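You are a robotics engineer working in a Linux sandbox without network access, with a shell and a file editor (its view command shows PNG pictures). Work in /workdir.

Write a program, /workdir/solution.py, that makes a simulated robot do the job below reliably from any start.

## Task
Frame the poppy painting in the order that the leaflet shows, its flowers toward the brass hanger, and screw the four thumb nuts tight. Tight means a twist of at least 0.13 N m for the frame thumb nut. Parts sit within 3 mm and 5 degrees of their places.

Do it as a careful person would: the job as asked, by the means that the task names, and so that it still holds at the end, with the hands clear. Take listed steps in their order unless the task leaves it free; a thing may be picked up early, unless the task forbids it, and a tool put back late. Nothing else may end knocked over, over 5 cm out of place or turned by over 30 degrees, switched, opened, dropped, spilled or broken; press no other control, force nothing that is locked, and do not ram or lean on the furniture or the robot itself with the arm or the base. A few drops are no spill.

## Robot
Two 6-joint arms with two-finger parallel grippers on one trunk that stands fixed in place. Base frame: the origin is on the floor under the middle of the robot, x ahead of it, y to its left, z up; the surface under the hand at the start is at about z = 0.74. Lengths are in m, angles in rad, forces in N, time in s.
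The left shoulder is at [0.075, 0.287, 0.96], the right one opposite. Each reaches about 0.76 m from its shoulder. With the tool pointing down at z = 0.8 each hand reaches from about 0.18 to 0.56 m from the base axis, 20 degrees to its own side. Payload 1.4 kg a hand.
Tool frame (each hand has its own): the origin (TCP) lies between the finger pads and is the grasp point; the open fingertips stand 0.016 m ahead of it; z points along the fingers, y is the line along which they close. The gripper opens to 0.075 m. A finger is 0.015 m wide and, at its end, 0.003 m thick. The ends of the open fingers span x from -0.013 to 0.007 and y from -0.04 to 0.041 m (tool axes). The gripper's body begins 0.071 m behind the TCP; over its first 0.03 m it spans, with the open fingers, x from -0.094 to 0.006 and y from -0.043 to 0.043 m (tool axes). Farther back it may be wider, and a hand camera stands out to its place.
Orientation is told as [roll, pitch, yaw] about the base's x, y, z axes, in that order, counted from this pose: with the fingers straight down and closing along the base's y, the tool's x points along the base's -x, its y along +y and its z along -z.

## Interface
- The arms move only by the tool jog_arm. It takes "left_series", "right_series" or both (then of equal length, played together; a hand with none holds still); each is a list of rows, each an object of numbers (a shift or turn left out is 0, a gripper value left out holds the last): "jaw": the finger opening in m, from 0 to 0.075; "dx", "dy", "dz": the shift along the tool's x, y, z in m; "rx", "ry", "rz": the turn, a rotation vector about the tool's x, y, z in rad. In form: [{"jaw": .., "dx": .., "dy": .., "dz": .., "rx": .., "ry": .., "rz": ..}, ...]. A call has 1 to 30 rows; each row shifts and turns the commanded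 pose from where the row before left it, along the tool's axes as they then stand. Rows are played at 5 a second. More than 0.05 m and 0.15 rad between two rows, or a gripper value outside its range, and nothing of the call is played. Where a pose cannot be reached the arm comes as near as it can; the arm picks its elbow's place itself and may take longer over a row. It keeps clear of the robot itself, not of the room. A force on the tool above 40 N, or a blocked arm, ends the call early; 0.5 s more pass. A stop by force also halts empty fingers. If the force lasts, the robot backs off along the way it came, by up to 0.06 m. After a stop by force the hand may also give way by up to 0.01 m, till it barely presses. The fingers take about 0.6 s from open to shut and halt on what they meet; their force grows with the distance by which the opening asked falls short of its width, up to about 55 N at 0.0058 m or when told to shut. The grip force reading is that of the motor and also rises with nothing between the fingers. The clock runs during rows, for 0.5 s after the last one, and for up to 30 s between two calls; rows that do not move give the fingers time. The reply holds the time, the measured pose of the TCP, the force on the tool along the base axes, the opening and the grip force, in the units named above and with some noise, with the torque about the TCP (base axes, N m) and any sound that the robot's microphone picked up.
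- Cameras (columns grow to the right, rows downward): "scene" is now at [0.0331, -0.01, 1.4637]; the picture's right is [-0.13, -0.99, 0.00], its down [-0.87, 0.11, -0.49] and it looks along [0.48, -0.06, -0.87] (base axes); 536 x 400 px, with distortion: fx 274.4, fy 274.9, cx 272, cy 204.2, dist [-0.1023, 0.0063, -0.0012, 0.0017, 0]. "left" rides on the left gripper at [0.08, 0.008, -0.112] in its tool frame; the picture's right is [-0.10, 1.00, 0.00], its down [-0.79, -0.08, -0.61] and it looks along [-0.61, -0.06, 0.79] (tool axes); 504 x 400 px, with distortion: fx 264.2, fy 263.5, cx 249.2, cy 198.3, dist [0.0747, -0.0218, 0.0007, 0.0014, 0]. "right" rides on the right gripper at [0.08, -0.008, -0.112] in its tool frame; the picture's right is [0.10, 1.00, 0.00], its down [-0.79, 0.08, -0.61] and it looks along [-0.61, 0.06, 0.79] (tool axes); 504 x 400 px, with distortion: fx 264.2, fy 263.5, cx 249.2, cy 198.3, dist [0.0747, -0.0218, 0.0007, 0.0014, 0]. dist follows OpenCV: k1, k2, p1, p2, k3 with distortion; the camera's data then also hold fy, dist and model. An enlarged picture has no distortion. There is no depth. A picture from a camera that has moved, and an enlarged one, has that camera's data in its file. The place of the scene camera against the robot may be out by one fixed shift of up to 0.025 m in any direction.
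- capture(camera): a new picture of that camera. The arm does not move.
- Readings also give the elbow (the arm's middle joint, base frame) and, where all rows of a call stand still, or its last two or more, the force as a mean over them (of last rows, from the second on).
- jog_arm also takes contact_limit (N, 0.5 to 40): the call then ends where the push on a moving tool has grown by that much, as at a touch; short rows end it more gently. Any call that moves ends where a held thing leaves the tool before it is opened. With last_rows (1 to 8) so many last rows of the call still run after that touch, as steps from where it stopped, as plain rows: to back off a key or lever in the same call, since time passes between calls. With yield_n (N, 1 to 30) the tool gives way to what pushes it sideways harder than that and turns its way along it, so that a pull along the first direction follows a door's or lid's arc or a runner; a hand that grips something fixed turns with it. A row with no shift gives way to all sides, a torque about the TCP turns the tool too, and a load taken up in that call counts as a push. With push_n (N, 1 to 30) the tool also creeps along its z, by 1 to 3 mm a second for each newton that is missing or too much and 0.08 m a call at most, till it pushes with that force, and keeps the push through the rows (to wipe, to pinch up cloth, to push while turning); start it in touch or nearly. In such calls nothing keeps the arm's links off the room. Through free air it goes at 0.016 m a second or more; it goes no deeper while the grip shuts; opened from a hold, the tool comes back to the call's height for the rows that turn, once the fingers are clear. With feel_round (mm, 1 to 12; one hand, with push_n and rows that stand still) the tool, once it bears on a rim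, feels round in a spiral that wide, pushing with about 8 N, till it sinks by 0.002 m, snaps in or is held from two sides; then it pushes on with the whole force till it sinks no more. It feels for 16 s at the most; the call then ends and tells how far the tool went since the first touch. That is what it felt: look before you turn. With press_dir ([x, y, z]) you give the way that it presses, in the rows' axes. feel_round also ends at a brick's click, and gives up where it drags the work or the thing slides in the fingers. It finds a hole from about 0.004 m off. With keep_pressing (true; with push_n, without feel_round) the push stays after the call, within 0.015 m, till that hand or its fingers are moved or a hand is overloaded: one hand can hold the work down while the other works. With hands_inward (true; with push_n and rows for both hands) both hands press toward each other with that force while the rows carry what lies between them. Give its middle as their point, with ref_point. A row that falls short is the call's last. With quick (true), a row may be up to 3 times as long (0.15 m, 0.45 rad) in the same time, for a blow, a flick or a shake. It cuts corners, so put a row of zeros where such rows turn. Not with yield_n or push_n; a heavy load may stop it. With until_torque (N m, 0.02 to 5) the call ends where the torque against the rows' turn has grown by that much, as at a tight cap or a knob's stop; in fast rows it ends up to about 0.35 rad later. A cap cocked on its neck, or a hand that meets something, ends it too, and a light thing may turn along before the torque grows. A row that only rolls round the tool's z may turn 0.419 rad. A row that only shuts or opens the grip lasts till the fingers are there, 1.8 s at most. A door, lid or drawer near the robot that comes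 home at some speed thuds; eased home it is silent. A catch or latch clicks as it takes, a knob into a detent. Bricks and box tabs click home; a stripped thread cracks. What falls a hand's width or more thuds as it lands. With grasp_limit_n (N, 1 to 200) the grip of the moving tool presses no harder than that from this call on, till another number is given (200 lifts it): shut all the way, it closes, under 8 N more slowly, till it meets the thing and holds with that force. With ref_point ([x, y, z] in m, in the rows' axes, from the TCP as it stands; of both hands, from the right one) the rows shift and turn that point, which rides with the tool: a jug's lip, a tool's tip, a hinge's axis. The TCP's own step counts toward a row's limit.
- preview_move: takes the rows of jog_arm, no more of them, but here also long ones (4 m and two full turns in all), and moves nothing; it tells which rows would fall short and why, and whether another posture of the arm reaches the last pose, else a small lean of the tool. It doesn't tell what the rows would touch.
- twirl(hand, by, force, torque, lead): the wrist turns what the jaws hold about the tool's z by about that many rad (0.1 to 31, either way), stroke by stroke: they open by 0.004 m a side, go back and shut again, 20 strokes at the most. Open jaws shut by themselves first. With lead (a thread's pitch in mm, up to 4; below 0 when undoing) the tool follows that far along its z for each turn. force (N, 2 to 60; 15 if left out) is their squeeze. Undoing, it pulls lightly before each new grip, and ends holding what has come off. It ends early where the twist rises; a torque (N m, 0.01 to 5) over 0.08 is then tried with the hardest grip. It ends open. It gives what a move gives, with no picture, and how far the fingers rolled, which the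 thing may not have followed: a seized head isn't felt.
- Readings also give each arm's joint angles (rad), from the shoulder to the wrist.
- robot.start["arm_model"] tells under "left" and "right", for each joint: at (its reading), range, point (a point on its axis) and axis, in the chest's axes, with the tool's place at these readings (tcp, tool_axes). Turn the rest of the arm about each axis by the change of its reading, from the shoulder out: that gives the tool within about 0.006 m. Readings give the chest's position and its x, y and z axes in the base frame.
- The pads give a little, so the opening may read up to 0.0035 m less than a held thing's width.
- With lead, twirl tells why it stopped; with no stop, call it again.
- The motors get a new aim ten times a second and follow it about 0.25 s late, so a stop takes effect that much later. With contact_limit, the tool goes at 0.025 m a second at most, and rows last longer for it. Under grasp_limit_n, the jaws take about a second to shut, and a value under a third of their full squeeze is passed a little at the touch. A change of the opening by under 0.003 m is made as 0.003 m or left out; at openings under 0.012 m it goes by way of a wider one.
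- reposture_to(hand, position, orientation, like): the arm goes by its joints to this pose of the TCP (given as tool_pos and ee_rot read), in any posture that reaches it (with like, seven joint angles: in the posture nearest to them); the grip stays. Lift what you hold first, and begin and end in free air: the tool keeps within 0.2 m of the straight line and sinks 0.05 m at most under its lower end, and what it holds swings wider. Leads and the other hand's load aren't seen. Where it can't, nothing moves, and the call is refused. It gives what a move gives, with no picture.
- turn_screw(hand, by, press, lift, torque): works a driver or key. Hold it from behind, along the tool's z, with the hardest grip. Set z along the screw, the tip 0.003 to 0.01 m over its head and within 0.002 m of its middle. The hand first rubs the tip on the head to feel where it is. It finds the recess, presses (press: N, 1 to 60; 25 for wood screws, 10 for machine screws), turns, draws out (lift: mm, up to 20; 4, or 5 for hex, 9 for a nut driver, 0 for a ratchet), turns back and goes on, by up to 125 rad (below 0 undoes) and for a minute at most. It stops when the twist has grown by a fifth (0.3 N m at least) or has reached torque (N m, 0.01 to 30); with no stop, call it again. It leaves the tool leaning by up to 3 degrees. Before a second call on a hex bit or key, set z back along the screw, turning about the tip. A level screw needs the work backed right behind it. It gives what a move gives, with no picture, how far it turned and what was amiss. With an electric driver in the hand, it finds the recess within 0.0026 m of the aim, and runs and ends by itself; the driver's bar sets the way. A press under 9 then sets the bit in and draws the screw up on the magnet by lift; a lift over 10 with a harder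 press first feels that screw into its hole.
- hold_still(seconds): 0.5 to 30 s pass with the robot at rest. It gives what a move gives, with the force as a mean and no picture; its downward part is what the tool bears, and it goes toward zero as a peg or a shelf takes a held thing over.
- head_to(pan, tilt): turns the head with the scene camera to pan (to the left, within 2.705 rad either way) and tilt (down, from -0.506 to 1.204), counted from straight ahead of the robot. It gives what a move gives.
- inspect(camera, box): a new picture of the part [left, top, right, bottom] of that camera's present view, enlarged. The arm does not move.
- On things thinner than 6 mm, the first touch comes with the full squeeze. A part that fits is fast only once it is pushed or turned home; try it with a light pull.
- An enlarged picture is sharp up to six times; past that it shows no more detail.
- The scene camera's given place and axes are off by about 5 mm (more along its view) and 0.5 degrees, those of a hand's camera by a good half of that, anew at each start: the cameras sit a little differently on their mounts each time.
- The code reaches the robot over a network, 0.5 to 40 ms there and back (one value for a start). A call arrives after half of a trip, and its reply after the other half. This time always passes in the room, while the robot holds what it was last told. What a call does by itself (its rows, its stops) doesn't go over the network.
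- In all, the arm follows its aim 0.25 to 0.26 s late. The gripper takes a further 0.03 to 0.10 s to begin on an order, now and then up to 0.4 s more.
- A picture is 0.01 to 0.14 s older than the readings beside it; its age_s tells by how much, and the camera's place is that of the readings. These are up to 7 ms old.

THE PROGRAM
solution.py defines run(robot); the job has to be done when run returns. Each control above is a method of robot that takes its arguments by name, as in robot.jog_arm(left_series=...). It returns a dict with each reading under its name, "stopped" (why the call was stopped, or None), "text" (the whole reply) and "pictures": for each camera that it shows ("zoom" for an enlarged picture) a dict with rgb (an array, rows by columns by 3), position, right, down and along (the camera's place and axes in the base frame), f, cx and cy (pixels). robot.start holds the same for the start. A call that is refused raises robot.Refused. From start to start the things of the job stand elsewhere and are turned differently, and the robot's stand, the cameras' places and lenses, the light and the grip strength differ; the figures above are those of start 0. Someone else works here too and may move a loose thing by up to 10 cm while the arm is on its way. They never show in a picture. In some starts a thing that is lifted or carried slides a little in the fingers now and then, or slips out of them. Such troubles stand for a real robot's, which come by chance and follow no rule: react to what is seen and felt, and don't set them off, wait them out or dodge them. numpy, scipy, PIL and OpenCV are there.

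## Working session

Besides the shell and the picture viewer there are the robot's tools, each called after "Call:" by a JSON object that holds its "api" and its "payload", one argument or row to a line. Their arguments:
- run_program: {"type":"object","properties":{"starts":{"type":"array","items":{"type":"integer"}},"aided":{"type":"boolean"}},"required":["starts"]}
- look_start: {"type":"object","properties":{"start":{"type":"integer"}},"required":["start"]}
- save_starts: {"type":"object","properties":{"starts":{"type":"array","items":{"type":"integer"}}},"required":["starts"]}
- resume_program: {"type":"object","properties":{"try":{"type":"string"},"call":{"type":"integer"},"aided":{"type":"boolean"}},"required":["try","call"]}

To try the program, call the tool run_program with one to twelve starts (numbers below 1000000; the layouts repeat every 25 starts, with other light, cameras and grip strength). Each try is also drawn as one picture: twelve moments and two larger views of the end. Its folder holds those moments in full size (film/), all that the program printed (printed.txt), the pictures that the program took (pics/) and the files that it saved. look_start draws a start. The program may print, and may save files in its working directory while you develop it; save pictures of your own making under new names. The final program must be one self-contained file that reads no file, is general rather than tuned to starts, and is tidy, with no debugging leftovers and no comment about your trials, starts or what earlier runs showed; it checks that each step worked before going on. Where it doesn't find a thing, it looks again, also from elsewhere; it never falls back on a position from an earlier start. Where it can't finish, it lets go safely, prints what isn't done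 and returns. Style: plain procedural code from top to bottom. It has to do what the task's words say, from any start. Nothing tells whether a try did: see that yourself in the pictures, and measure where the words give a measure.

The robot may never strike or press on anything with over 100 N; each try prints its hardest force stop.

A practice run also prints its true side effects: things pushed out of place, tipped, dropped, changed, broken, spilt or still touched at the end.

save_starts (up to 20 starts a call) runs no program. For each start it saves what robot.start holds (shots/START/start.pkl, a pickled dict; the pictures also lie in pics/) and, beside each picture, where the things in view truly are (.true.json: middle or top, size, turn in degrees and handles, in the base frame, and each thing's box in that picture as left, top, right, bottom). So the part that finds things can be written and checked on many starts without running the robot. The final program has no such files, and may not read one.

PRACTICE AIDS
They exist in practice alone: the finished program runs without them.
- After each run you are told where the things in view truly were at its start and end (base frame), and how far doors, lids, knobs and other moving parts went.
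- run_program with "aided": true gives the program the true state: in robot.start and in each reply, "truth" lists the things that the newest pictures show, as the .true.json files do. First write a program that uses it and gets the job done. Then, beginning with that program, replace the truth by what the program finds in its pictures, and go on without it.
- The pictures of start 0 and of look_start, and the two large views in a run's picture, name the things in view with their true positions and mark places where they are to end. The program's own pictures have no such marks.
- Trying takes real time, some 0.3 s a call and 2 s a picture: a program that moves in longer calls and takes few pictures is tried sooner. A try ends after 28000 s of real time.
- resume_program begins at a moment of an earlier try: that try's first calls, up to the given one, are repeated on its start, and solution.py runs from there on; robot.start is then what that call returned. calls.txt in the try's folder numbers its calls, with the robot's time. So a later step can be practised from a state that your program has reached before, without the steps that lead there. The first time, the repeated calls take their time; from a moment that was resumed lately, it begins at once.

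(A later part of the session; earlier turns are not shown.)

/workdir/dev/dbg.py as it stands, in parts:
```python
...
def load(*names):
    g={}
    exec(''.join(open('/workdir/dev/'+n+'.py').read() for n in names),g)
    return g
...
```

View /tmp/a.png

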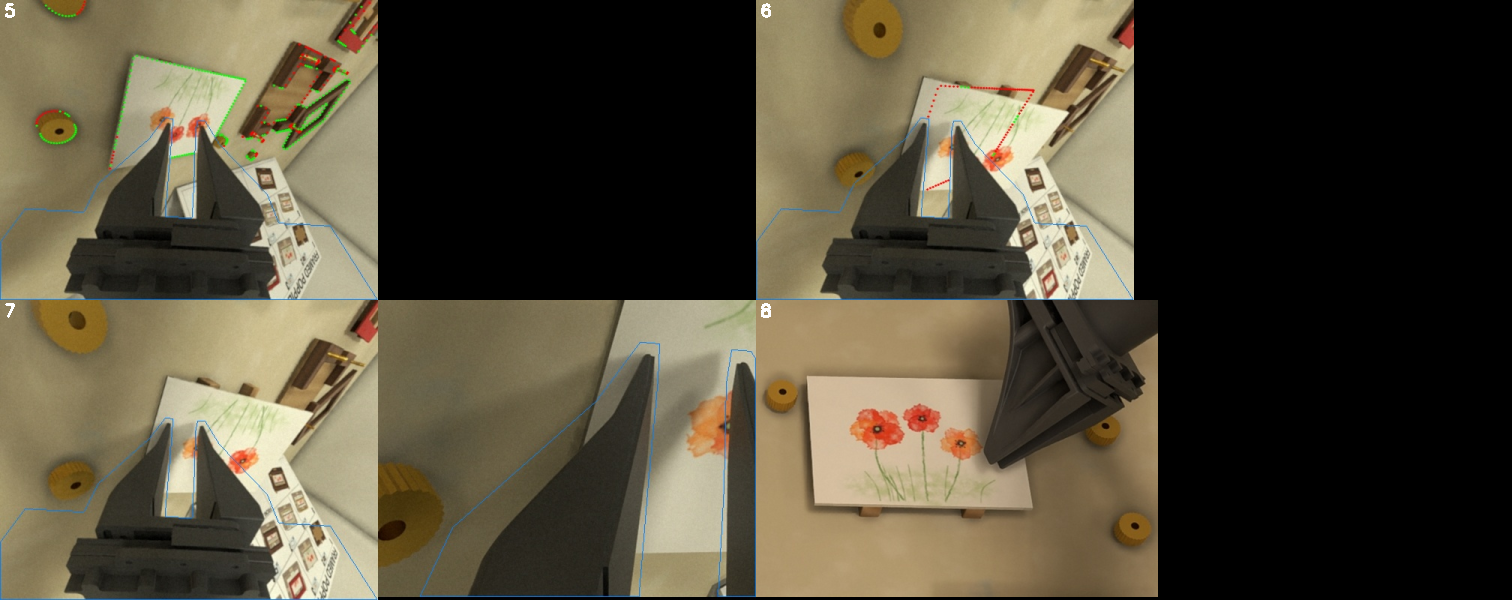

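```bash
cd /workdir; python3 - <<'E'
import json,glob,numpy as np
for s in range(25):
    o={}
    for f in glob.glob(f'shots/{s}/pics/*.true.json'):
        for x in json.load(open(f)):
            if 'centre' in x: o[x['name']]=x
    L=o.get('framing leaflet'); B=o.get('frame back')
    rows=[o[k]['centre'][0] for k in ('frame back','poppy painting','walnut frame') if k in o]
    if s<2: print({k:(v['size'],v.get('foot_top_z'),v['tilt'] if 'tilt' in v else None) for k,v in o.items() if not any(w in k for w in ('mount','nut','rest','slip','pane','frame ','poppy','walnut'))})
    print(s,L and (L['centre'],L['yaw']),round(np.mean(rows),3),[(k[:8],v['centre'][:2]) for k,v in o.items() if 'tin' in k.split() or 'tube' in k], 'missing',[k for k in ('frame back','poppy painting','walnut frame','acrylic pane','red window mount','cream window mount','gilt slip') if k not in o])
E
```

```text
{}
0 None nan [] missing ['frame back', 'poppy painting', 'walnut frame', 'acrylic pane', 'red window mount', 'cream window mount', 'gilt slip']
{}
1 None nan [] missing ['frame back', 'poppy painting', 'walnut frame', 'acrylic pane', 'red window mount', 'cream window mount', 'gilt slip']
2 None nan [] missing ['frame back', 'poppy painting', 'walnut frame', 'acrylic pane', 'red window mount', 'cream window mount', 'gilt slip']
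3 None nan [] missing ['frame back', 'poppy painting', 'walnut frame', 'acrylic pane', 'red window mount', 'cream window mount', 'gilt slip']
4 None nan [] missing ['frame back', 'poppy painting', 'walnut frame', 'acrylic pane', 'red window mount', 'cream window mount', 'gilt slip']
5 None nan [] missing ['frame back', 'poppy painting', 'walnut frame', 'acrylic pane', 'red window mount', 'cream window mount', 'gilt slip']
6 None nan [] missing ['frame back', 'poppy painting', 'walnut frame', 'acrylic pane', 'red window mount', 'cream window mount', 'gilt slip']
7 None nan [] missing ['frame back', 'poppy painting', 'walnut frame', 'acrylic pane', 'red window mount', 'cream window mount', 'gilt slip']
8 None nan [] missing ['frame back', 'poppy painting', 'walnut frame', 'acrylic pane', 'red window mount', 'cream window mount', 'gilt slip']
9 None nan [] missing ['frame back', 'poppy painting', 'walnut frame', 'acrylic pane', 'red window mount', 'cream window mount', 'gilt slip']
10 None nan [] missing ['frame back', 'poppy painting', 'walnut frame', 'acrylic pane', 'red window mount', 'cream window mount', 'gilt slip']
11 None nan [] missing ['frame back', 'poppy painting', 'walnut frame', 'acrylic pane', 'red window mount', 'cream window mount', 'gilt slip']
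12 None nan [] missing ['frame back', 'poppy painting', 'walnut frame', 'acrylic pane', 'red window mount', 'cream window mount', 'gilt slip']
13 None nan [] missing ['frame back', 'poppy painting', 'walnut frame', 'acrylic pane', 'red window mount', 'cream window mount', 'gilt slip']
14 None nan [] missing ['frame back', 'poppy painting', 'walnut frame', 'acrylic pane', 'red window mount', 'cream window mount', 'gilt slip']
15 None nan [] missing ['frame back', 'poppy painting', 'walnut frame', 'acrylic pane', 'red window mount', 'cream window mount', 'gilt slip']
16 None nan [] missing ['frame back', 'poppy painting', 'walnut frame', 'acrylic pane', 'red window mount', 'cream window mount', 'gilt slip']
17 None nan [] missing ['frame back', 'poppy painting', 'walnut frame', 'acrylic pane', 'red window mount', 'cream window mount', 'gilt slip']
18 None nan [] missing ['frame back', 'poppy painting', 'walnut frame', 'acrylic pane', 'red window mount', 'cream window mount', 'gilt slip']
19 None nan [] missing ['frame back', 'poppy painting', 'walnut frame', 'acrylic pane', 'red window mount', 'cream window mount', 'gilt slip']
20 None nan [] missing ['frame back', 'poppy painting', 'walnut frame', 'acrylic pane', 'red window mount', 'cream window mount', 'gilt slip']
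21 None nan [] missing ['frame back', 'poppy painting', 'walnut frame', 'acrylic pane', 'red window mount', 'cream window mount', 'gilt slip']
22 None nan [] missing ['frame back', 'poppy painting', 'walnut frame', 'acrylic pane', 'red window mount', 'cream window mount', 'gilt slip']
23 None nan [] missing ['frame back', 'poppy painting', 'walnut frame', 'acrylic pane', 'red window mount', 'cream window mount', 'gilt slip']
24 None nan [] missing ['frame back', 'poppy painting', 'walnut frame', 'acrylic pane', 'red window mount', 'cream window mount', 'gilt slip']
numpy/_core/fromnumeric.py:3860: RuntimeWarning: Mean of empty slice.
  return _methods._mean(a, axis=axis, dtype=dtype,
numpy/_core/_methods.py:144: RuntimeWarning: invalid value encountered in scalar divide
  ret = ret.dtype.type(ret / rcount)
```

```bash
cd /workdir; cat > dev/layouts.py <<'E'
import json,glob,numpy as np
def things(s):
    out=[]
    for d in (s,s+25):
      for f in glob.glob(f'/workdir/shots/{d}/pics/*.true.json'):
        t=json.load(open(f)); t=t.get('things',t) if isinstance(t,dict) else t
        for x in t:
            if 'centre' in x and not any(y['name']==x['name'] and np.hypot(*(np.array(y['centre'])-x['centre'])[:2])<0.01 for y in out): out.append(x)
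    return out
E
cd dev; python3 - <<'E'
from layouts import *
for s in range(25):
    o={x['name']:x for x in things(s)}
    L=o.get('framing leaflet')
    rows=[o[k]['centre'][0] for k in ('frame back','poppy painting','walnut frame') if k in o]
    if s<1: print({k:(v.get('size'),v.get('foot_top_z'),v.get('tilt')) for k,v in o.items() if not any(w in k for w in ('mount','nut','rest','slip','pane','frame ','poppy','walnut'))})
    print(s,L and (L['centre'][:2],L['yaw'],L['size']),round(np.mean(rows),3),[(k[:8],v['centre'][:2]) for k,v in o.items() if 'tin' in k.split() or 'tube' in k], [k for k in ('frame back','poppy painting','walnut frame','acrylic pane','red window mount','cream window mount','gilt slip') if k not in o])
E
```

```text
{'red tube': ([0.088, 0.028, 0.02], [0.733, 0.763], 10), 'white box right front ear': (None, None, None), 'white box inner wall': (None, None, None)}
0 None 0.489 [('red tube', [0.313, -0.539])] []
1 None 0.45 [('red tube', [0.263, -0.439]), ('blue tin', [0.398, -0.435])] []
2 None 0.484 [] []
3 None 0.544 [('red tube', [0.313, -0.439])] []
4 None 0.538 [('red tube', [0.363, -0.439])] []
5 None 0.521 [('red tube', [0.363, -0.439])] []
6 None 0.586 [] []
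7 None 0.631 [('red tube', [0.413, -0.489])] []
8 None 0.557 [] []
9 None 0.457 [] []
10 None 0.563 [] []
11 None 0.591 [] []
12 None 0.553 [('red tube', [0.313, -0.439])] []
13 None 0.508 [('red tube', [0.313, -0.539])] []
14 None 0.54 [('red tube', [0.363, -0.539])] []
15 None 0.597 [('red tube', [0.413, -0.439])] []
16 None 0.529 [] []
17 None 0.503 [] []
18 None 0.507 [('red tube', [0.313, -0.539])] []
19 None 0.555 [('red tube', [0.363, -0.439])] []
20 None 0.592 [] []
21 None 0.434 [] []
22 None 0.513 [] []
23 None 0.444 [] []
24 None 0.516 [] []
```

```bash
cd /workdir/dev; ls -la; cat geo.py kin.py
```

```text
total 168
drwxr-xr-x 2 agent agent  4096 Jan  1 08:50 .
drwxr-xr-x 8 agent agent  4096 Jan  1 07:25 ..
-rw-r--r-- 1 agent agent  3863 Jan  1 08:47 aided.py
-rw-r--r-- 1 agent agent 14246 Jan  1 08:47 ctl.py
-rw-r--r-- 1 agent agent   805 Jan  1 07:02 dbg.py
-rw-r--r-- 1 agent agent  1899 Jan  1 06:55 exp1.py
-rw-r--r-- 1 agent agent  1601 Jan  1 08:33 exp10.py
-rw-r--r-- 1 agent agent  1179 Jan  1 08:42 exp11.py
-rw-r--r-- 1 agent agent  1210 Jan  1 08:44 exp12.py
-rw-r--r-- 1 agent agent  2439 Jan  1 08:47 exp13.py
-rw-r--r-- 1 agent agent   820 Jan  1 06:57 exp2.py
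-rw-r--r-- 1 agent agent  2474 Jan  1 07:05 exp3.py
-rw-r--r-- 1 agent agent  1265 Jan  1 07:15 exp4.py
-rw-r--r-- 1 agent agent   545 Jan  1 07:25 exp5.py
-rw-r--r-- 1 agent agent  2171 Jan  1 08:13 exp6.py
-rw-r--r-- 1 agent agent   496 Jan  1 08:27 exp7.py
-rw-r--r-- 1 agent agent  2232 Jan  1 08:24 exp8.py
-rw-r--r-- 1 agent agent  1463 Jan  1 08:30 exp9.py
-rw-r--r-- 1 agent agent  1660 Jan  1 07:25 geo.py
-rw-r--r-- 1 agent agent  2875 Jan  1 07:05 kin.py
-rw-r--r-- 1 agent agent   409 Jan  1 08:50 layouts.py
-rw-r--r-- 1 agent agent  3115 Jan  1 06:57 lib0.py
-rwxr-xr-x 1 agent agent   118 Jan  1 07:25 mk.sh
-rw-r--r-- 1 agent agent   762 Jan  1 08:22 show.py
-rw-r--r-- 1 agent agent   591 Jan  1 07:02 t1.py
-rw-r--r-- 1 agent agent  4135 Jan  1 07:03 t2.py
-rw-r--r-- 1 agent agent  3004 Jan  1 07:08 t3.py
-rw-r--r-- 1 agent agent  1435 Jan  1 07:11 t4.py
-rw-r--r-- 1 agent agent   768 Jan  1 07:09 t5.py
-rw-r--r-- 1 agent agent   960 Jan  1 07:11 t6.py
-rw-r--r-- 1 agent agent  1848 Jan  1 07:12 t7.py
-rw-r--r-- 1 agent agent  1507 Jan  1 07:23 t8.py
-rw-r--r-- 1 agent agent  2701 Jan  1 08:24 trail.py
-rw-r--r-- 1 agent agent  1524 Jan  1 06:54 util.py
-rw-r--r-- 1 agent agent 16094 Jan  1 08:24 vis.py
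import itertools
from types import SimpleNamespace

import cv2
import numpy as np
from scipy.optimize import least_squares
from scipy.spatial.transform import Rotation

# ---------------------------------------------------------------- geometry

UP = np.array([0.0, 0.0, 1.0])
DOWN = np.diag([-1.0, 1.0, -1.0])
TABLE = 0.74
norm = np.linalg.norm


def turn(vector):
    return Rotation.from_rotvec(np.array(vector, float)).as_matrix()


def turn_of(R):
    return Rotation.from_matrix(R).as_rotvec()


def rx(a):
    return turn([a, 0, 0])


def ry(a):
    return turn([0, a, 0])


def rz(a):
    return turn([0, 0, a])


def wrap(a, period=2 * np.pi):
    return (a + period / 2) % period - period / 2


def pose(p=(0, 0, 0), R=None):
    T = np.eye(4)
    T[:3, 3] = p
    if R is not None:
        T[:3, :3] = R
    return T


def inv(T):
    return pose(-T[:3, :3].T @ T[:3, 3], T[:3, :3].T)


def apply(T, X):
    return np.asarray(X, float) @ T[:3, :3].T + T[:3, 3]


def shifted(T, d):
    return pose(T[:3, 3] + d, T[:3, :3])


def about(point, R, d=0.0):
    """The motion that turns by R about a point and shifts by d."""
    point = np.asarray(point, float)
    return pose(point - R @ point + d, R)


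def gap(A, B):
    """Shift and turn, in base axes, that lead from pose A to pose B."""
    return np.r_[B[:3, 3] - A[:3, 3], turn_of(B[:3, :3] @ A[:3, :3].T)]


def blend(A, B, s):
    d = gap(A, B) * s
    return pose(A[:3, 3] + d[:3], turn(d[3:]) @ A[:3, :3])


def yaw_of(T):
    return np.arctan2(T[1, 0], T[0, 0])


def tilt_of(T):
    return np.arccos(np.clip(T[2, 2], -1, 1))


def flat(x, y, z, yaw):
    return pose([x, y, z], rz(yaw))


# ---------------------------------------------------------------- the arms

SIDE = {'left': 1.0, 'right': -1.0}
LIMITS = np.array([[-2.583, 3.019], [-1.535, 2.059], [0.035, 3.054], [-1.535, 1.535], [0.035, 3.106], [-2.059, 2.059]])
UPPER, FORE, FORE_BEND = 0.264, np.hypot(0.06, 0.245), np.arctan2(0.06, 0.245)
WRIST_TO_TCP = np.array([0.044, 0.0, 0.1663])


def shoulder(hand):
    return np.array([0.06, 0.3 * SIDE[hand], 0.96])


def spin(axis, a):
    c, s = np.cos(a), np.sin(a)
    if axis == 0:
        return np.array([[1, 0, 0], [0, c, -s], [0, s, c]])
    if axis == 1:
        return np.array([[c, 0, s], [0, 1, 0], [-s, 0, c]])
    return np.array([[c, -s, 0], [s, c, 0], [0, 0, 1]])


def chain(hand, q):
    """The tool's pose, and a point and the axis of each joint."""
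    m = -SIDE[hand]
    R = spin(2, m * q[0])
    points, axes = [shoulder(hand)], [m * UP]
    p = points[0] + 0.02 * R[:, 0]
    for angle, link in zip(q[1:4], ([0, 0, UPPER], [-0.06, 0, 0.245], [0, 0, 0.074])):
        points.append(p)
        axes.append(R[:, 1])
        R = R @ spin(1, angle)
        p = p + R @ link
    axes.append(m * R[:, 0])
    R = R @ spin(0, m * (q[4] - np.pi / 2)) @ spin(2, m * q[5])
    return pose(p + R @ WRIST_TO_TCP, R), np.array(points + [p, p]), np.array(axes + [m * R[:, 2]])


def forward(hand, q):
    return chain(hand, q)[0]


def jacobian(hand, q):
    T, points, axes = chain(hand, q)
    return np.vstack([np.cross(axes, T[:3, 3] - points).T, axes.T])


def inverse(hand, T):
    """Joint angles for a tool pose, and how far they stay from the limits (below 0: out of reach)."""
    m = -SIDE[hand]
    wrist = T[:3, 3] - T[:3, :3] @ WRIST_TO_TCP - shoulder(hand)
    swing = np.arctan2(wrist[1], wrist[0])
    L = spin(2, -swing) @ T[:3, :3]
    side = np.arccos(np.clip(m * L[1, 2], -1, 1))
    pitch = np.arctan2(L[0, 2], L[2, 2]) % (2 * np.pi)
    rest = (spin(1, pitch) @ spin(0, m * (side - np.pi / 2))).T @ L
    u, w = np.hypot(wrist[0], wrist[1]) - 0.02 - 0.074 * np.sin(pitch), wrist[2] - 0.074 * np.cos(pitch)
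    d = np.hypot(u, w)
    elbow = np.arccos(np.clip((d * d - UPPER ** 2 - FORE ** 2) / (2 * UPPER * FORE), -1, 1))
    lean = np.arctan2(u, w) - np.arctan2(FORE * np.sin(elbow), UPPER + FORE * np.cos(elbow))
    q = np.array([m * swing, lean, elbow + FORE_BEND, pitch - lean - elbow - FORE_BEND, side,
                  m * np.arctan2(rest[1, 0], rest[0, 0])])
    return q, min((q - LIMITS[:, 0]).min(), (LIMITS[:, 1] - q).min(), 10 * (UPPER + FORE - d))


def tool_axes(heading, lean, roll=0.0):
    """Fingers that lean from straight down toward a heading; with no roll they close on a level line."""
    return spin(2, heading) @ spin(1, -lean) @ DOWN @ spin(2, roll)


def read_pose(reply, hand):
    return pose(reply[hand + '_tool_pos'], Rotation.from_euler('xyz', reply[hand + '_ee_rot']).as_matrix() @ DOWN)
```

```bash
cd /workdir/dev; cat vis.py
```

```text
# ---------------------------------------------------------------- the parts
# Each part has x along its long side and its origin in the middle of its underside.

COLOURS = {
    'table': (165, 148, 104), 'board': (152, 112, 58), 'walnut': (88, 54, 37), 'red': (170, 48, 40),
    'cream': (205, 197, 165), 'gilt': (188, 138, 28), 'rail': (175, 130, 80), 'brass': (172, 122, 28),
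    'glass': (88, 132, 102), 'hole': (45, 32, 14), 'unsure': (165, 148, 104)}
PAINT = {name: i for i, name in enumerate(COLOURS)}
LOG_COLOUR = np.log(np.array(list(COLOURS.values()), float))

SHEET_X, SHEET_Y = 0.075, 0.055
FRAME_X, FRAME_Y, FRAME_H = 0.096, 0.076, 0.012
WINDOW_X, WINDOW_Y = 0.068, 0.048
FLOOR_H, WALL_H, WALL_W, GAP_X, GAP_Y = 0.006, 0.021, 0.0199, 0.0221, 0.0192
STUD_X, STUD_Y, STUD_R, STUD_H = 0.0852, 0.0652, 0.0025, 0.045
REST_H = 0.014
NUT_R, NUT_H, COLLAR_H, HOLE_R = 0.0107, 0.013, 0.003, 0.0029
BORDER = {'red': (0.021, 0.020), 'cream': (0.017, 0.016), 'gilt': (0.011, 0.011)}
THICK = {'painting': 0.003, 'red': 0.003, 'cream': 0.003, 'gilt': 0.003, 'pane': 0.002}
CORNERS = [(1, 1), (-1, 1), (-1, -1), (1, -1)]


def block(x0, x1, y0, y1, z0, z1, top, side=None):
    return [min(x0, x1), min(y0, y1), z0, max(x0, x1), max(y0, y1), z1, PAINT[top], PAINT[side or top]]


def ring(a, b, c, d, h, top, side=None):
    return ([block(-a, a, s * d, s * b, 0, h, top, side) for s in (1, -1)]
            + [block(s * c, s * a, -d, d, 0, h, top, side) for s in (1, -1)])


def shape_of(kind):
    """Blocks and upright rods (x, y, radius, foot, top, paint) that make up a part."""
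    blocks, rods = [], []
    if kind == 'back':
        blocks = [block(-FRAME_X, FRAME_X, -FRAME_Y, FRAME_Y, 0, FLOOR_H, 'board', 'unsure'),
                  block(-0.012, 0.012, FRAME_Y, FRAME_Y + 0.024, 0, 0.002, 'unsure')]
        for i, j in CORNERS:
            blocks.append(block(i * GAP_X, i * FRAME_X, j * (FRAME_Y - WALL_W), j * FRAME_Y, FLOOR_H, WALL_H, 'walnut'))
            blocks.append(block(i * (FRAME_X - WALL_W), i * FRAME_X, j * GAP_Y, j * FRAME_Y, FLOOR_H, WALL_H, 'walnut'))
            rods.append([i * STUD_X, j * STUD_Y, STUD_R, WALL_H, STUD_H - 0.0018, PAINT['brass']])
    elif kind == 'frame':
        blocks = ring(FRAME_X, FRAME_Y, WINDOW_X, WINDOW_Y, FRAME_H, 'walnut')
    elif kind == 'painting':
        blocks = [block(-SHEET_X, SHEET_X, -SHEET_Y, SHEET_Y, 0, THICK[kind], 'cream', 'table')]
    elif kind == 'pane':
        blocks = ring(SHEET_X, SHEET_Y, SHEET_X - 0.0015, SHEET_Y - 0.0015, THICK[kind], 'glass')
    elif kind in BORDER:
        blocks = ring(SHEET_X, SHEET_Y, SHEET_X - BORDER[kind][0], SHEET_Y - BORDER[kind][1], THICK[kind], kind,
                      'table')
    elif kind == 'rest':
        blocks = [block(s * 0.027, s * 0.043, -0.053, 0.053, 0, REST_H, 'rail') for s in (1, -1)]
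        blocks.append(block(-0.027, 0.027, -0.008, 0.008, 0, 0.006, 'rail'))
    elif kind == 'nut':
        rods = [[0, 0, NUT_R, COLLAR_H, NUT_H, PAINT['brass']], [0, 0, 0.0075, 0, COLLAR_H, PAINT['unsure']]]
    return np.array(blocks).reshape(-1, 8), np.array(rods).reshape(-1, 6)


def part(kind, T):
    blocks, rods = shape_of(kind)
    return {'kind': kind, 'T': T, 'blocks': blocks, 'rods': rods}


# ---------------------------------------------------------------- pictures

def view_of(picture):
    """A picture with its camera's pose as a matrix."""
    axes = np.column_stack([picture['right'], picture['down'], picture['along']])
    return {'rgb': np.asarray(picture['rgb'], np.float32), 'T': pose(picture['position'], turn(turn_of(axes))),
            'f': np.array([picture['f'], picture.get('fy', picture['f'])]),
            'c': np.array([picture['cx'], picture['cy']]) - PIXEL_MIDDLE, 'dist': picture.get('dist'), 'blind': None}


PIXEL_MIDDLE = 0.0
GAMMA = 2.2


def bend(view, xy):
    if view['dist'] is None:
        return xy
    k1, k2, p1, p2, k3 = view['dist']
    x, y = xy[..., 0], xy[..., 1]
    r = np.minimum(x * x + y * y, 2.2)
    s = 1 + k1 * r + k2 * r * r + k3 * r ** 3
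    return np.stack([x * s + 2 * p1 * x * y + p2 * (r + 2 * x * x), y * s + p1 * (r + 2 * y * y) + 2 * p2 * x * y], -1)


def project(view, X):
    d = apply(inv(view['T']), X)
    return bend(view, d[..., :2] / np.maximum(d[..., 2:], 1e-3)) * view['f'] + view['c']


def rays(view, uv):
    seen = (np.asarray(uv, float) - view['c']) / view['f']
    xy = seen
    for _ in range(0 if view['dist'] is None else 10):
        xy = xy + seen - bend(view, xy)
    d = np.concatenate([xy, np.ones_like(xy[..., :1])], -1) @ view['T'][:3, :3].T
    return d / norm(d, axis=-1, keepdims=True)


def on_level(view, uv, z):
    d, eye = rays(view, uv), view['T'][:3, 3]
    return eye + d * ((z - eye[2]) / d[..., 2:])


def in_view(view, uv, margin=0):
    size = np.array(view['rgb'].shape[1::-1])
    return ((uv >= margin) & (uv <= size - 1 - margin)).all(-1)


def sample(image, uv):
    maps = np.asarray(uv, np.float32).reshape(uv.shape[0], -1, 2)
    out = cv2.remap(image, maps, None, cv2.INTER_LINEAR, borderMode=cv2.BORDER_REPLICATE)
    return out.reshape(uv.shape[:-1] + image.shape[2:])


def trace(things, eye, d):
    """Distance and paint of the first surface along each ray."""
    far = np.where(d[:, 2] < -1e-6, (TABLE - eye[2]) / np.minimum(d[:, 2], -1e-6), 9.0)
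    paint = np.full(len(d), PAINT['table'])
    for thing in things:
        o, v = apply(inv(thing['T']), eye), d @ thing['T'][:3, :3] + 1e-12
        for b in thing['blocks']:
            t0, t1 = (b[:3] - o) / v, (b[3:6] - o) / v
            enter = np.minimum(t0, t1)
            t = enter.max(1)
            hit = (t <= np.maximum(t0, t1).min(1)) & (t > 0) & (t < far)
            far = np.where(hit, t, far)
            paint = np.where(hit, np.where(enter.argmax(1) == 2, b[6], b[7]), paint)
        for x, y, r, z0, z1, colour in thing['rods']:
            a, e = (v[:, :2] ** 2).sum(1), o[:2] - [x, y]
            mid = -(v[:, :2] @ e) / a
            square = mid ** 2 - (e @ e - r * r) / a
            half = np.sqrt(np.maximum(square, 0))
            t0, t1 = (z0 - o[2]) / v[:, 2], (z1 - o[2]) / v[:, 2]
            t = np.maximum(mid - half, np.minimum(t0, t1))
            hit = (square > 0) & (t <= np.minimum(mid + half, np.maximum(t0, t1))) & (t > 0) & (t < far)
            far, paint = np.where(hit, t, far), np.where(hit, colour, paint)
    return far, paint.astype(int)


def edge_points(thing, eye, step):
    """Points on all edges of a part, and the edges' directions, in the part's own axes."""
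    points, along = [], []

    def line(a, b):
        n = max(1, int(norm(b - a) / step))
        points.append(a + (b - a) * ((np.arange(n) + 0.5) / n)[:, None])
        along.append(np.tile((b - a) / norm(b - a), (n, 1)))

    for b in thing['blocks']:
        for k in range(3):
            if b[3 + k] - b[k] < 0.004:
                continue
            for i in (0, 3):
                for j in (0, 3):
                    a = b[:3].copy()
                    a[(k + 1) % 3], a[(k + 2) % 3] = b[(k + 1) % 3 + i], b[(k + 2) % 3 + j]
                    line(a, a + np.eye(3)[k] * (b[3 + k] - b[k]))
    o = apply(inv(thing['T']), eye)
    for x, y, r, z0, z1, _ in thing['rods']:
        a = np.linspace(0, 2 * np.pi, max(12, int(4 * np.pi * r / step)), endpoint=False)
        for z in (z0, z1) if z1 - z0 > 0.001 else (z1,):
            points.append(np.column_stack([x + r * np.cos(a), y + r * np.sin(a), z + 0 * a]))
            along.append(np.column_stack([-np.sin(a), np.cos(a), 0 * a]))
        reach = np.hypot(o[0] - x, o[1] - y)
        if z1 - z0 > 0.001 and reach > r:
            for s in (1, -1):
                a = np.arctan2(o[1] - y, o[0] - x) + s * np.arccos(r / reach)
                foot = np.array([x + r * np.cos(a), y + r * np.sin(a), z0])
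                line(foot, foot + UP * (z1 - z0))
    return np.vstack(points), np.vstack(along)


def outline(view, movers, others, spacing=5.0):
    """The visible edges between unlike colours: points, picture normals and expected colour steps."""
    eye = view['T'][:3, 3]
    X, tangent = [], []
    for thing in movers:
        step = spacing * max(norm(thing['T'][:3, 3] - eye), 0.1) / view['f'][0]
        points, along = edge_points(thing, eye, max(step, 0.0008))
        X.append(apply(thing['T'], points))
        tangent.append(along @ thing['T'][:3, :3].T)
    X, tangent = np.vstack(X), np.vstack(tangent)
    uv = project(view, X)
    t = project(view, X + 1e-4 * tangent) - uv
    depth = (X - eye) @ view['T'][:3, 2]
    keep = in_view(view, uv, -25) & (depth > 0.03) & (norm(t, axis=1) * depth > 0.3e-4 * view['f'][0])
    X, uv, t, depth = X[keep], uv[keep], t[keep], depth[keep]
    n = t[:, ::-1] * [1, -1] / norm(t, axis=1, keepdims=True)
    things, distance = movers + others, norm(X - eye, axis=1)
    far0, paint0 = trace(things, eye, rays(view, uv - 0.15 * n))
    far1, paint1 = trace(things, eye, rays(view, uv + 0.15 * n))
    step = LOG_COLOUR[paint1] - LOG_COLOUR[paint0]
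    keep = (np.abs(np.minimum(far0, far1) - distance) < 0.001 + depth / view['f'][0]) & (norm(step, axis=1) > 0.3)
    keep &= (paint0 != PAINT['unsure']) & (paint1 != PAINT['unsure'])
    return X[keep], n[keep], step[keep]


def likeness(change, step):
    """How well changes of log colour match the expected steps. Shadows count little at coloured edges."""
    hue = norm(step - step.mean(-1, keepdims=True), axis=-1, keepdims=True)
    drop = np.where(hue > 0.6 * np.abs(step.sum(-1, keepdims=True)) / 3 ** 0.5, 0.85, 0.0)
    step, change = step - drop * step.mean(-1, keepdims=True), change - drop * change.mean(-1, keepdims=True)
    size = norm(step, axis=-1)
    signal = (change * step).sum(-1) / size
    stray = np.sqrt(np.maximum((change ** 2).sum(-1) - signal ** 2, 0))
    return np.clip((signal - stray) / np.minimum(size, 1.0), 0, None)


def find_edges(view, X, n, step, reach):
    """Offset of the best matching edge from each point, its strength, and whether the point can be seen."""
    offsets = np.arange(-reach - 3, reach + 4)
    line = project(view, X)[:, None] + offsets[:, None] * n[:, None]
    side = n[:, None, ::-1] * [1, -1]
    colour = sum(sample(view['rgb'], line + k * side) for k in (-1, 0, 1)) / 3 + 4
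    usable = in_view(view, line, 1)
    if view['blind'] is not None:
        usable &= sample(view['blind'], line) < 0.1
    usable = usable[:, 5:-1] & usable[:, 1:-5] & usable[:, 3:-3]
    wide = likeness(np.log(colour[:, 5:-1] / colour[:, 1:-5]), step[:, None]) * usable
    narrow = likeness(np.log(colour[:, 4:-2] / colour[:, 2:-4]), step[:, None])
    offsets = offsets[3:-3]
    best = (np.minimum(wide, 0.8) * np.sqrt(narrow) * np.exp(-0.7 * (offsets / reach) ** 2)).argmax(1)
    rows = np.arange(len(X))
    light = (colour[rows[:, None], best[:, None] + np.arange(7)] / 100) ** GAMMA
    rise = np.diff(light, axis=1)
    whole = rise[:, 1:5].sum(1)
    weights = np.maximum(np.einsum('nkc,nc->nk', rise, whole), 0) * [0.3, 1, 1, 1, 1, 0.3]
    weights = (weights / (weights.max(1, keepdims=True) + 1e-12)) ** 2 + 1e-9
    found = offsets[best] + weights @ (np.arange(6) - 2.5) / weights.sum(1)
    return found, wide[rows, best], usable[:, reach]


def pixel_slopes(view, X, n):
    """How each point's picture moves along its normal when the point shifts."""
    uv = project(view, X)
    return np.column_stack([((project(view, X + 1e-5 * e) - uv) * n).sum(1) / 1e-5 for e in np.eye(3)])


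def align(views, movers, others, pivot, spread, reaches=(8, 5, 3, 2, 2)):
    """The rigid motion about a pivot that lays the movers' outline on the pictures.

    spread gives how far each of the six parts of the motion may be expected to go. Returns the motion,
    the share of the outline that was found, the number of points found and the motion's covariance.
    """
    prior = np.diag(1 / np.asarray(spread, float) ** 2) if np.ndim(spread) == 1 else np.linalg.inv(spread)
    x, share, count, information = np.zeros(6), 0.0, 0, prior
    for reach in reaches:
        motion = about(pivot, turn(x[3:]), x[:3])
        moved = [dict(thing, T=motion @ thing['T']) for thing in movers]
        J, offset, weight, seen, scale = [], [], [], [], []
        for view in views:
            X, n, step = outline(view, moved, others)
            if len(X):
                found, strength, usable = find_edges(view, X, n, step, reach)
                g = pixel_slopes(view, X, n)
                J.append(np.hstack([g, np.cross(X - pivot - x[:3], g)]))
                offset.append(found)
                weight.append(np.minimum(strength, 0.7) / 0.7 * (strength > 0.2))
                seen.append(usable)
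                scale.append(np.full(len(X), max(1.0, view['f'][0] / 900)))
        if not J:
            break
        J, offset, weight, seen, scale = map(np.concatenate, (J, offset, weight, seen, scale))
        dx = np.zeros(6)
        for width in (reach, 0.6 * reach, 0.4 * reach, 0.3 * reach, 0.3 * reach):
            w = weight / (1 + ((offset - J @ dx) / (width * scale)) ** 2) ** 2 / scale ** 2
            information = J.T @ (J * w[:, None]) + prior
            dx = np.linalg.solve(information, J.T @ (w * offset) - prior @ x)
        good = (weight > 0) & (np.abs(offset - J @ dx) < 0.9 * scale)
        share, count = (good & seen).sum() / max(seen.sum(), 1), int(good.sum())
        x = np.r_[x[:3] + dx[:3], turn_of(turn(dx[3:]) @ turn(x[3:]))]
    return about(pivot, turn(x[3:]), x[:3]), share, count, np.linalg.inv(information)


def best_motion(view, movers, others, pivot, motions, blur):
    """Out of many rigid motions (rows of shift and turn), the one whose outline fits the picture best."""
    X, n, step = outline(view, movers, others)
    if len(X) < 8:
        return np.eye(4), 0.0
    pick = np.unique(np.linspace(0, len(X) - 1, 220).astype(int))
    X, n, step = X[pick] - pivot, n[pick], step[pick]
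    image = np.log(cv2.GaussianBlur(view['rgb'], (0, 0), blur / 2) + 4)
    scores = []
    for chunk in np.array_split(motions, len(motions) // 1500 + 1):
        R = Rotation.from_rotvec(chunk[:, 3:]).as_matrix()
        uv = project(view, X @ R.transpose(0, 2, 1) + pivot + chunk[:, None, :3])
        change = sample(image, uv + blur * n) - sample(image, uv - blur * n)
        strength = np.minimum(likeness(change, step) / 0.7, 1) * in_view(view, uv)
        if view['blind'] is not None:
            strength *= sample(view['blind'], uv + blur * n) + sample(view['blind'], uv - blur * n) < 0.5
        scores.append(strength.mean(1))
    scores = np.concatenate(scores)
    best = motions[scores.argmax()]
    return about(pivot, turn(best[3:]), best[:3]), scores.max()


def lattice(*spans):
    """All combinations of six (extent, step) ranges."""
    axes = [np.arange(-int(extent / step), int(extent / step) + 1) * step for extent, step in spans]
    return np.stack(np.meshgrid(*axes, indexing='ij'), -1).reshape(-1, len(spans))



def find_disc(view, T, radius, reach):
    """The middle of a disc that differs from what lies round it, sought in the level plane of T, and its contrast."""
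    step, half = radius / 14, int((reach + 1.5 * radius) / radius * 14)
    a, b = np.meshgrid(*[np.arange(-half, half + 1) * step] * 2)
    image = np.log(sample(view['rgb'], project(view, apply(T, np.stack([a, b, 0 * a], -1)))) + 6)
    i, j = np.meshgrid(*[np.arange(-18, 19)] * 2)
    r, sector = np.hypot(i, j) - 14, (np.arctan2(j, i) % (2 * np.pi) / (np.pi / 4)).astype(int)
    band = -r * np.exp(-r * r / 3.0)
    steps = []
    for k in range(8):
        inside, outside = np.maximum(band, 0) * (sector == k), np.maximum(-band, 0) * (sector == k)
        steps.append(norm(cv2.filter2D(image, -1, inside / inside.sum() - outside / outside.sum()), axis=2))
    score = np.sqrt(steps).mean(0) ** 2 * (np.hypot(a, b) <= reach)
    peak = np.maximum(score - 0.85 * score.max(), 0)
    k = np.unravel_index(score.argmax(), score.shape)
    peak *= np.hypot(a - a[k], b - b[k]) < 4 * step
    return apply(T, [(peak * a).sum() / peak.sum(), (peak * b).sum() / peak.sum(), 0]), score.max()
```

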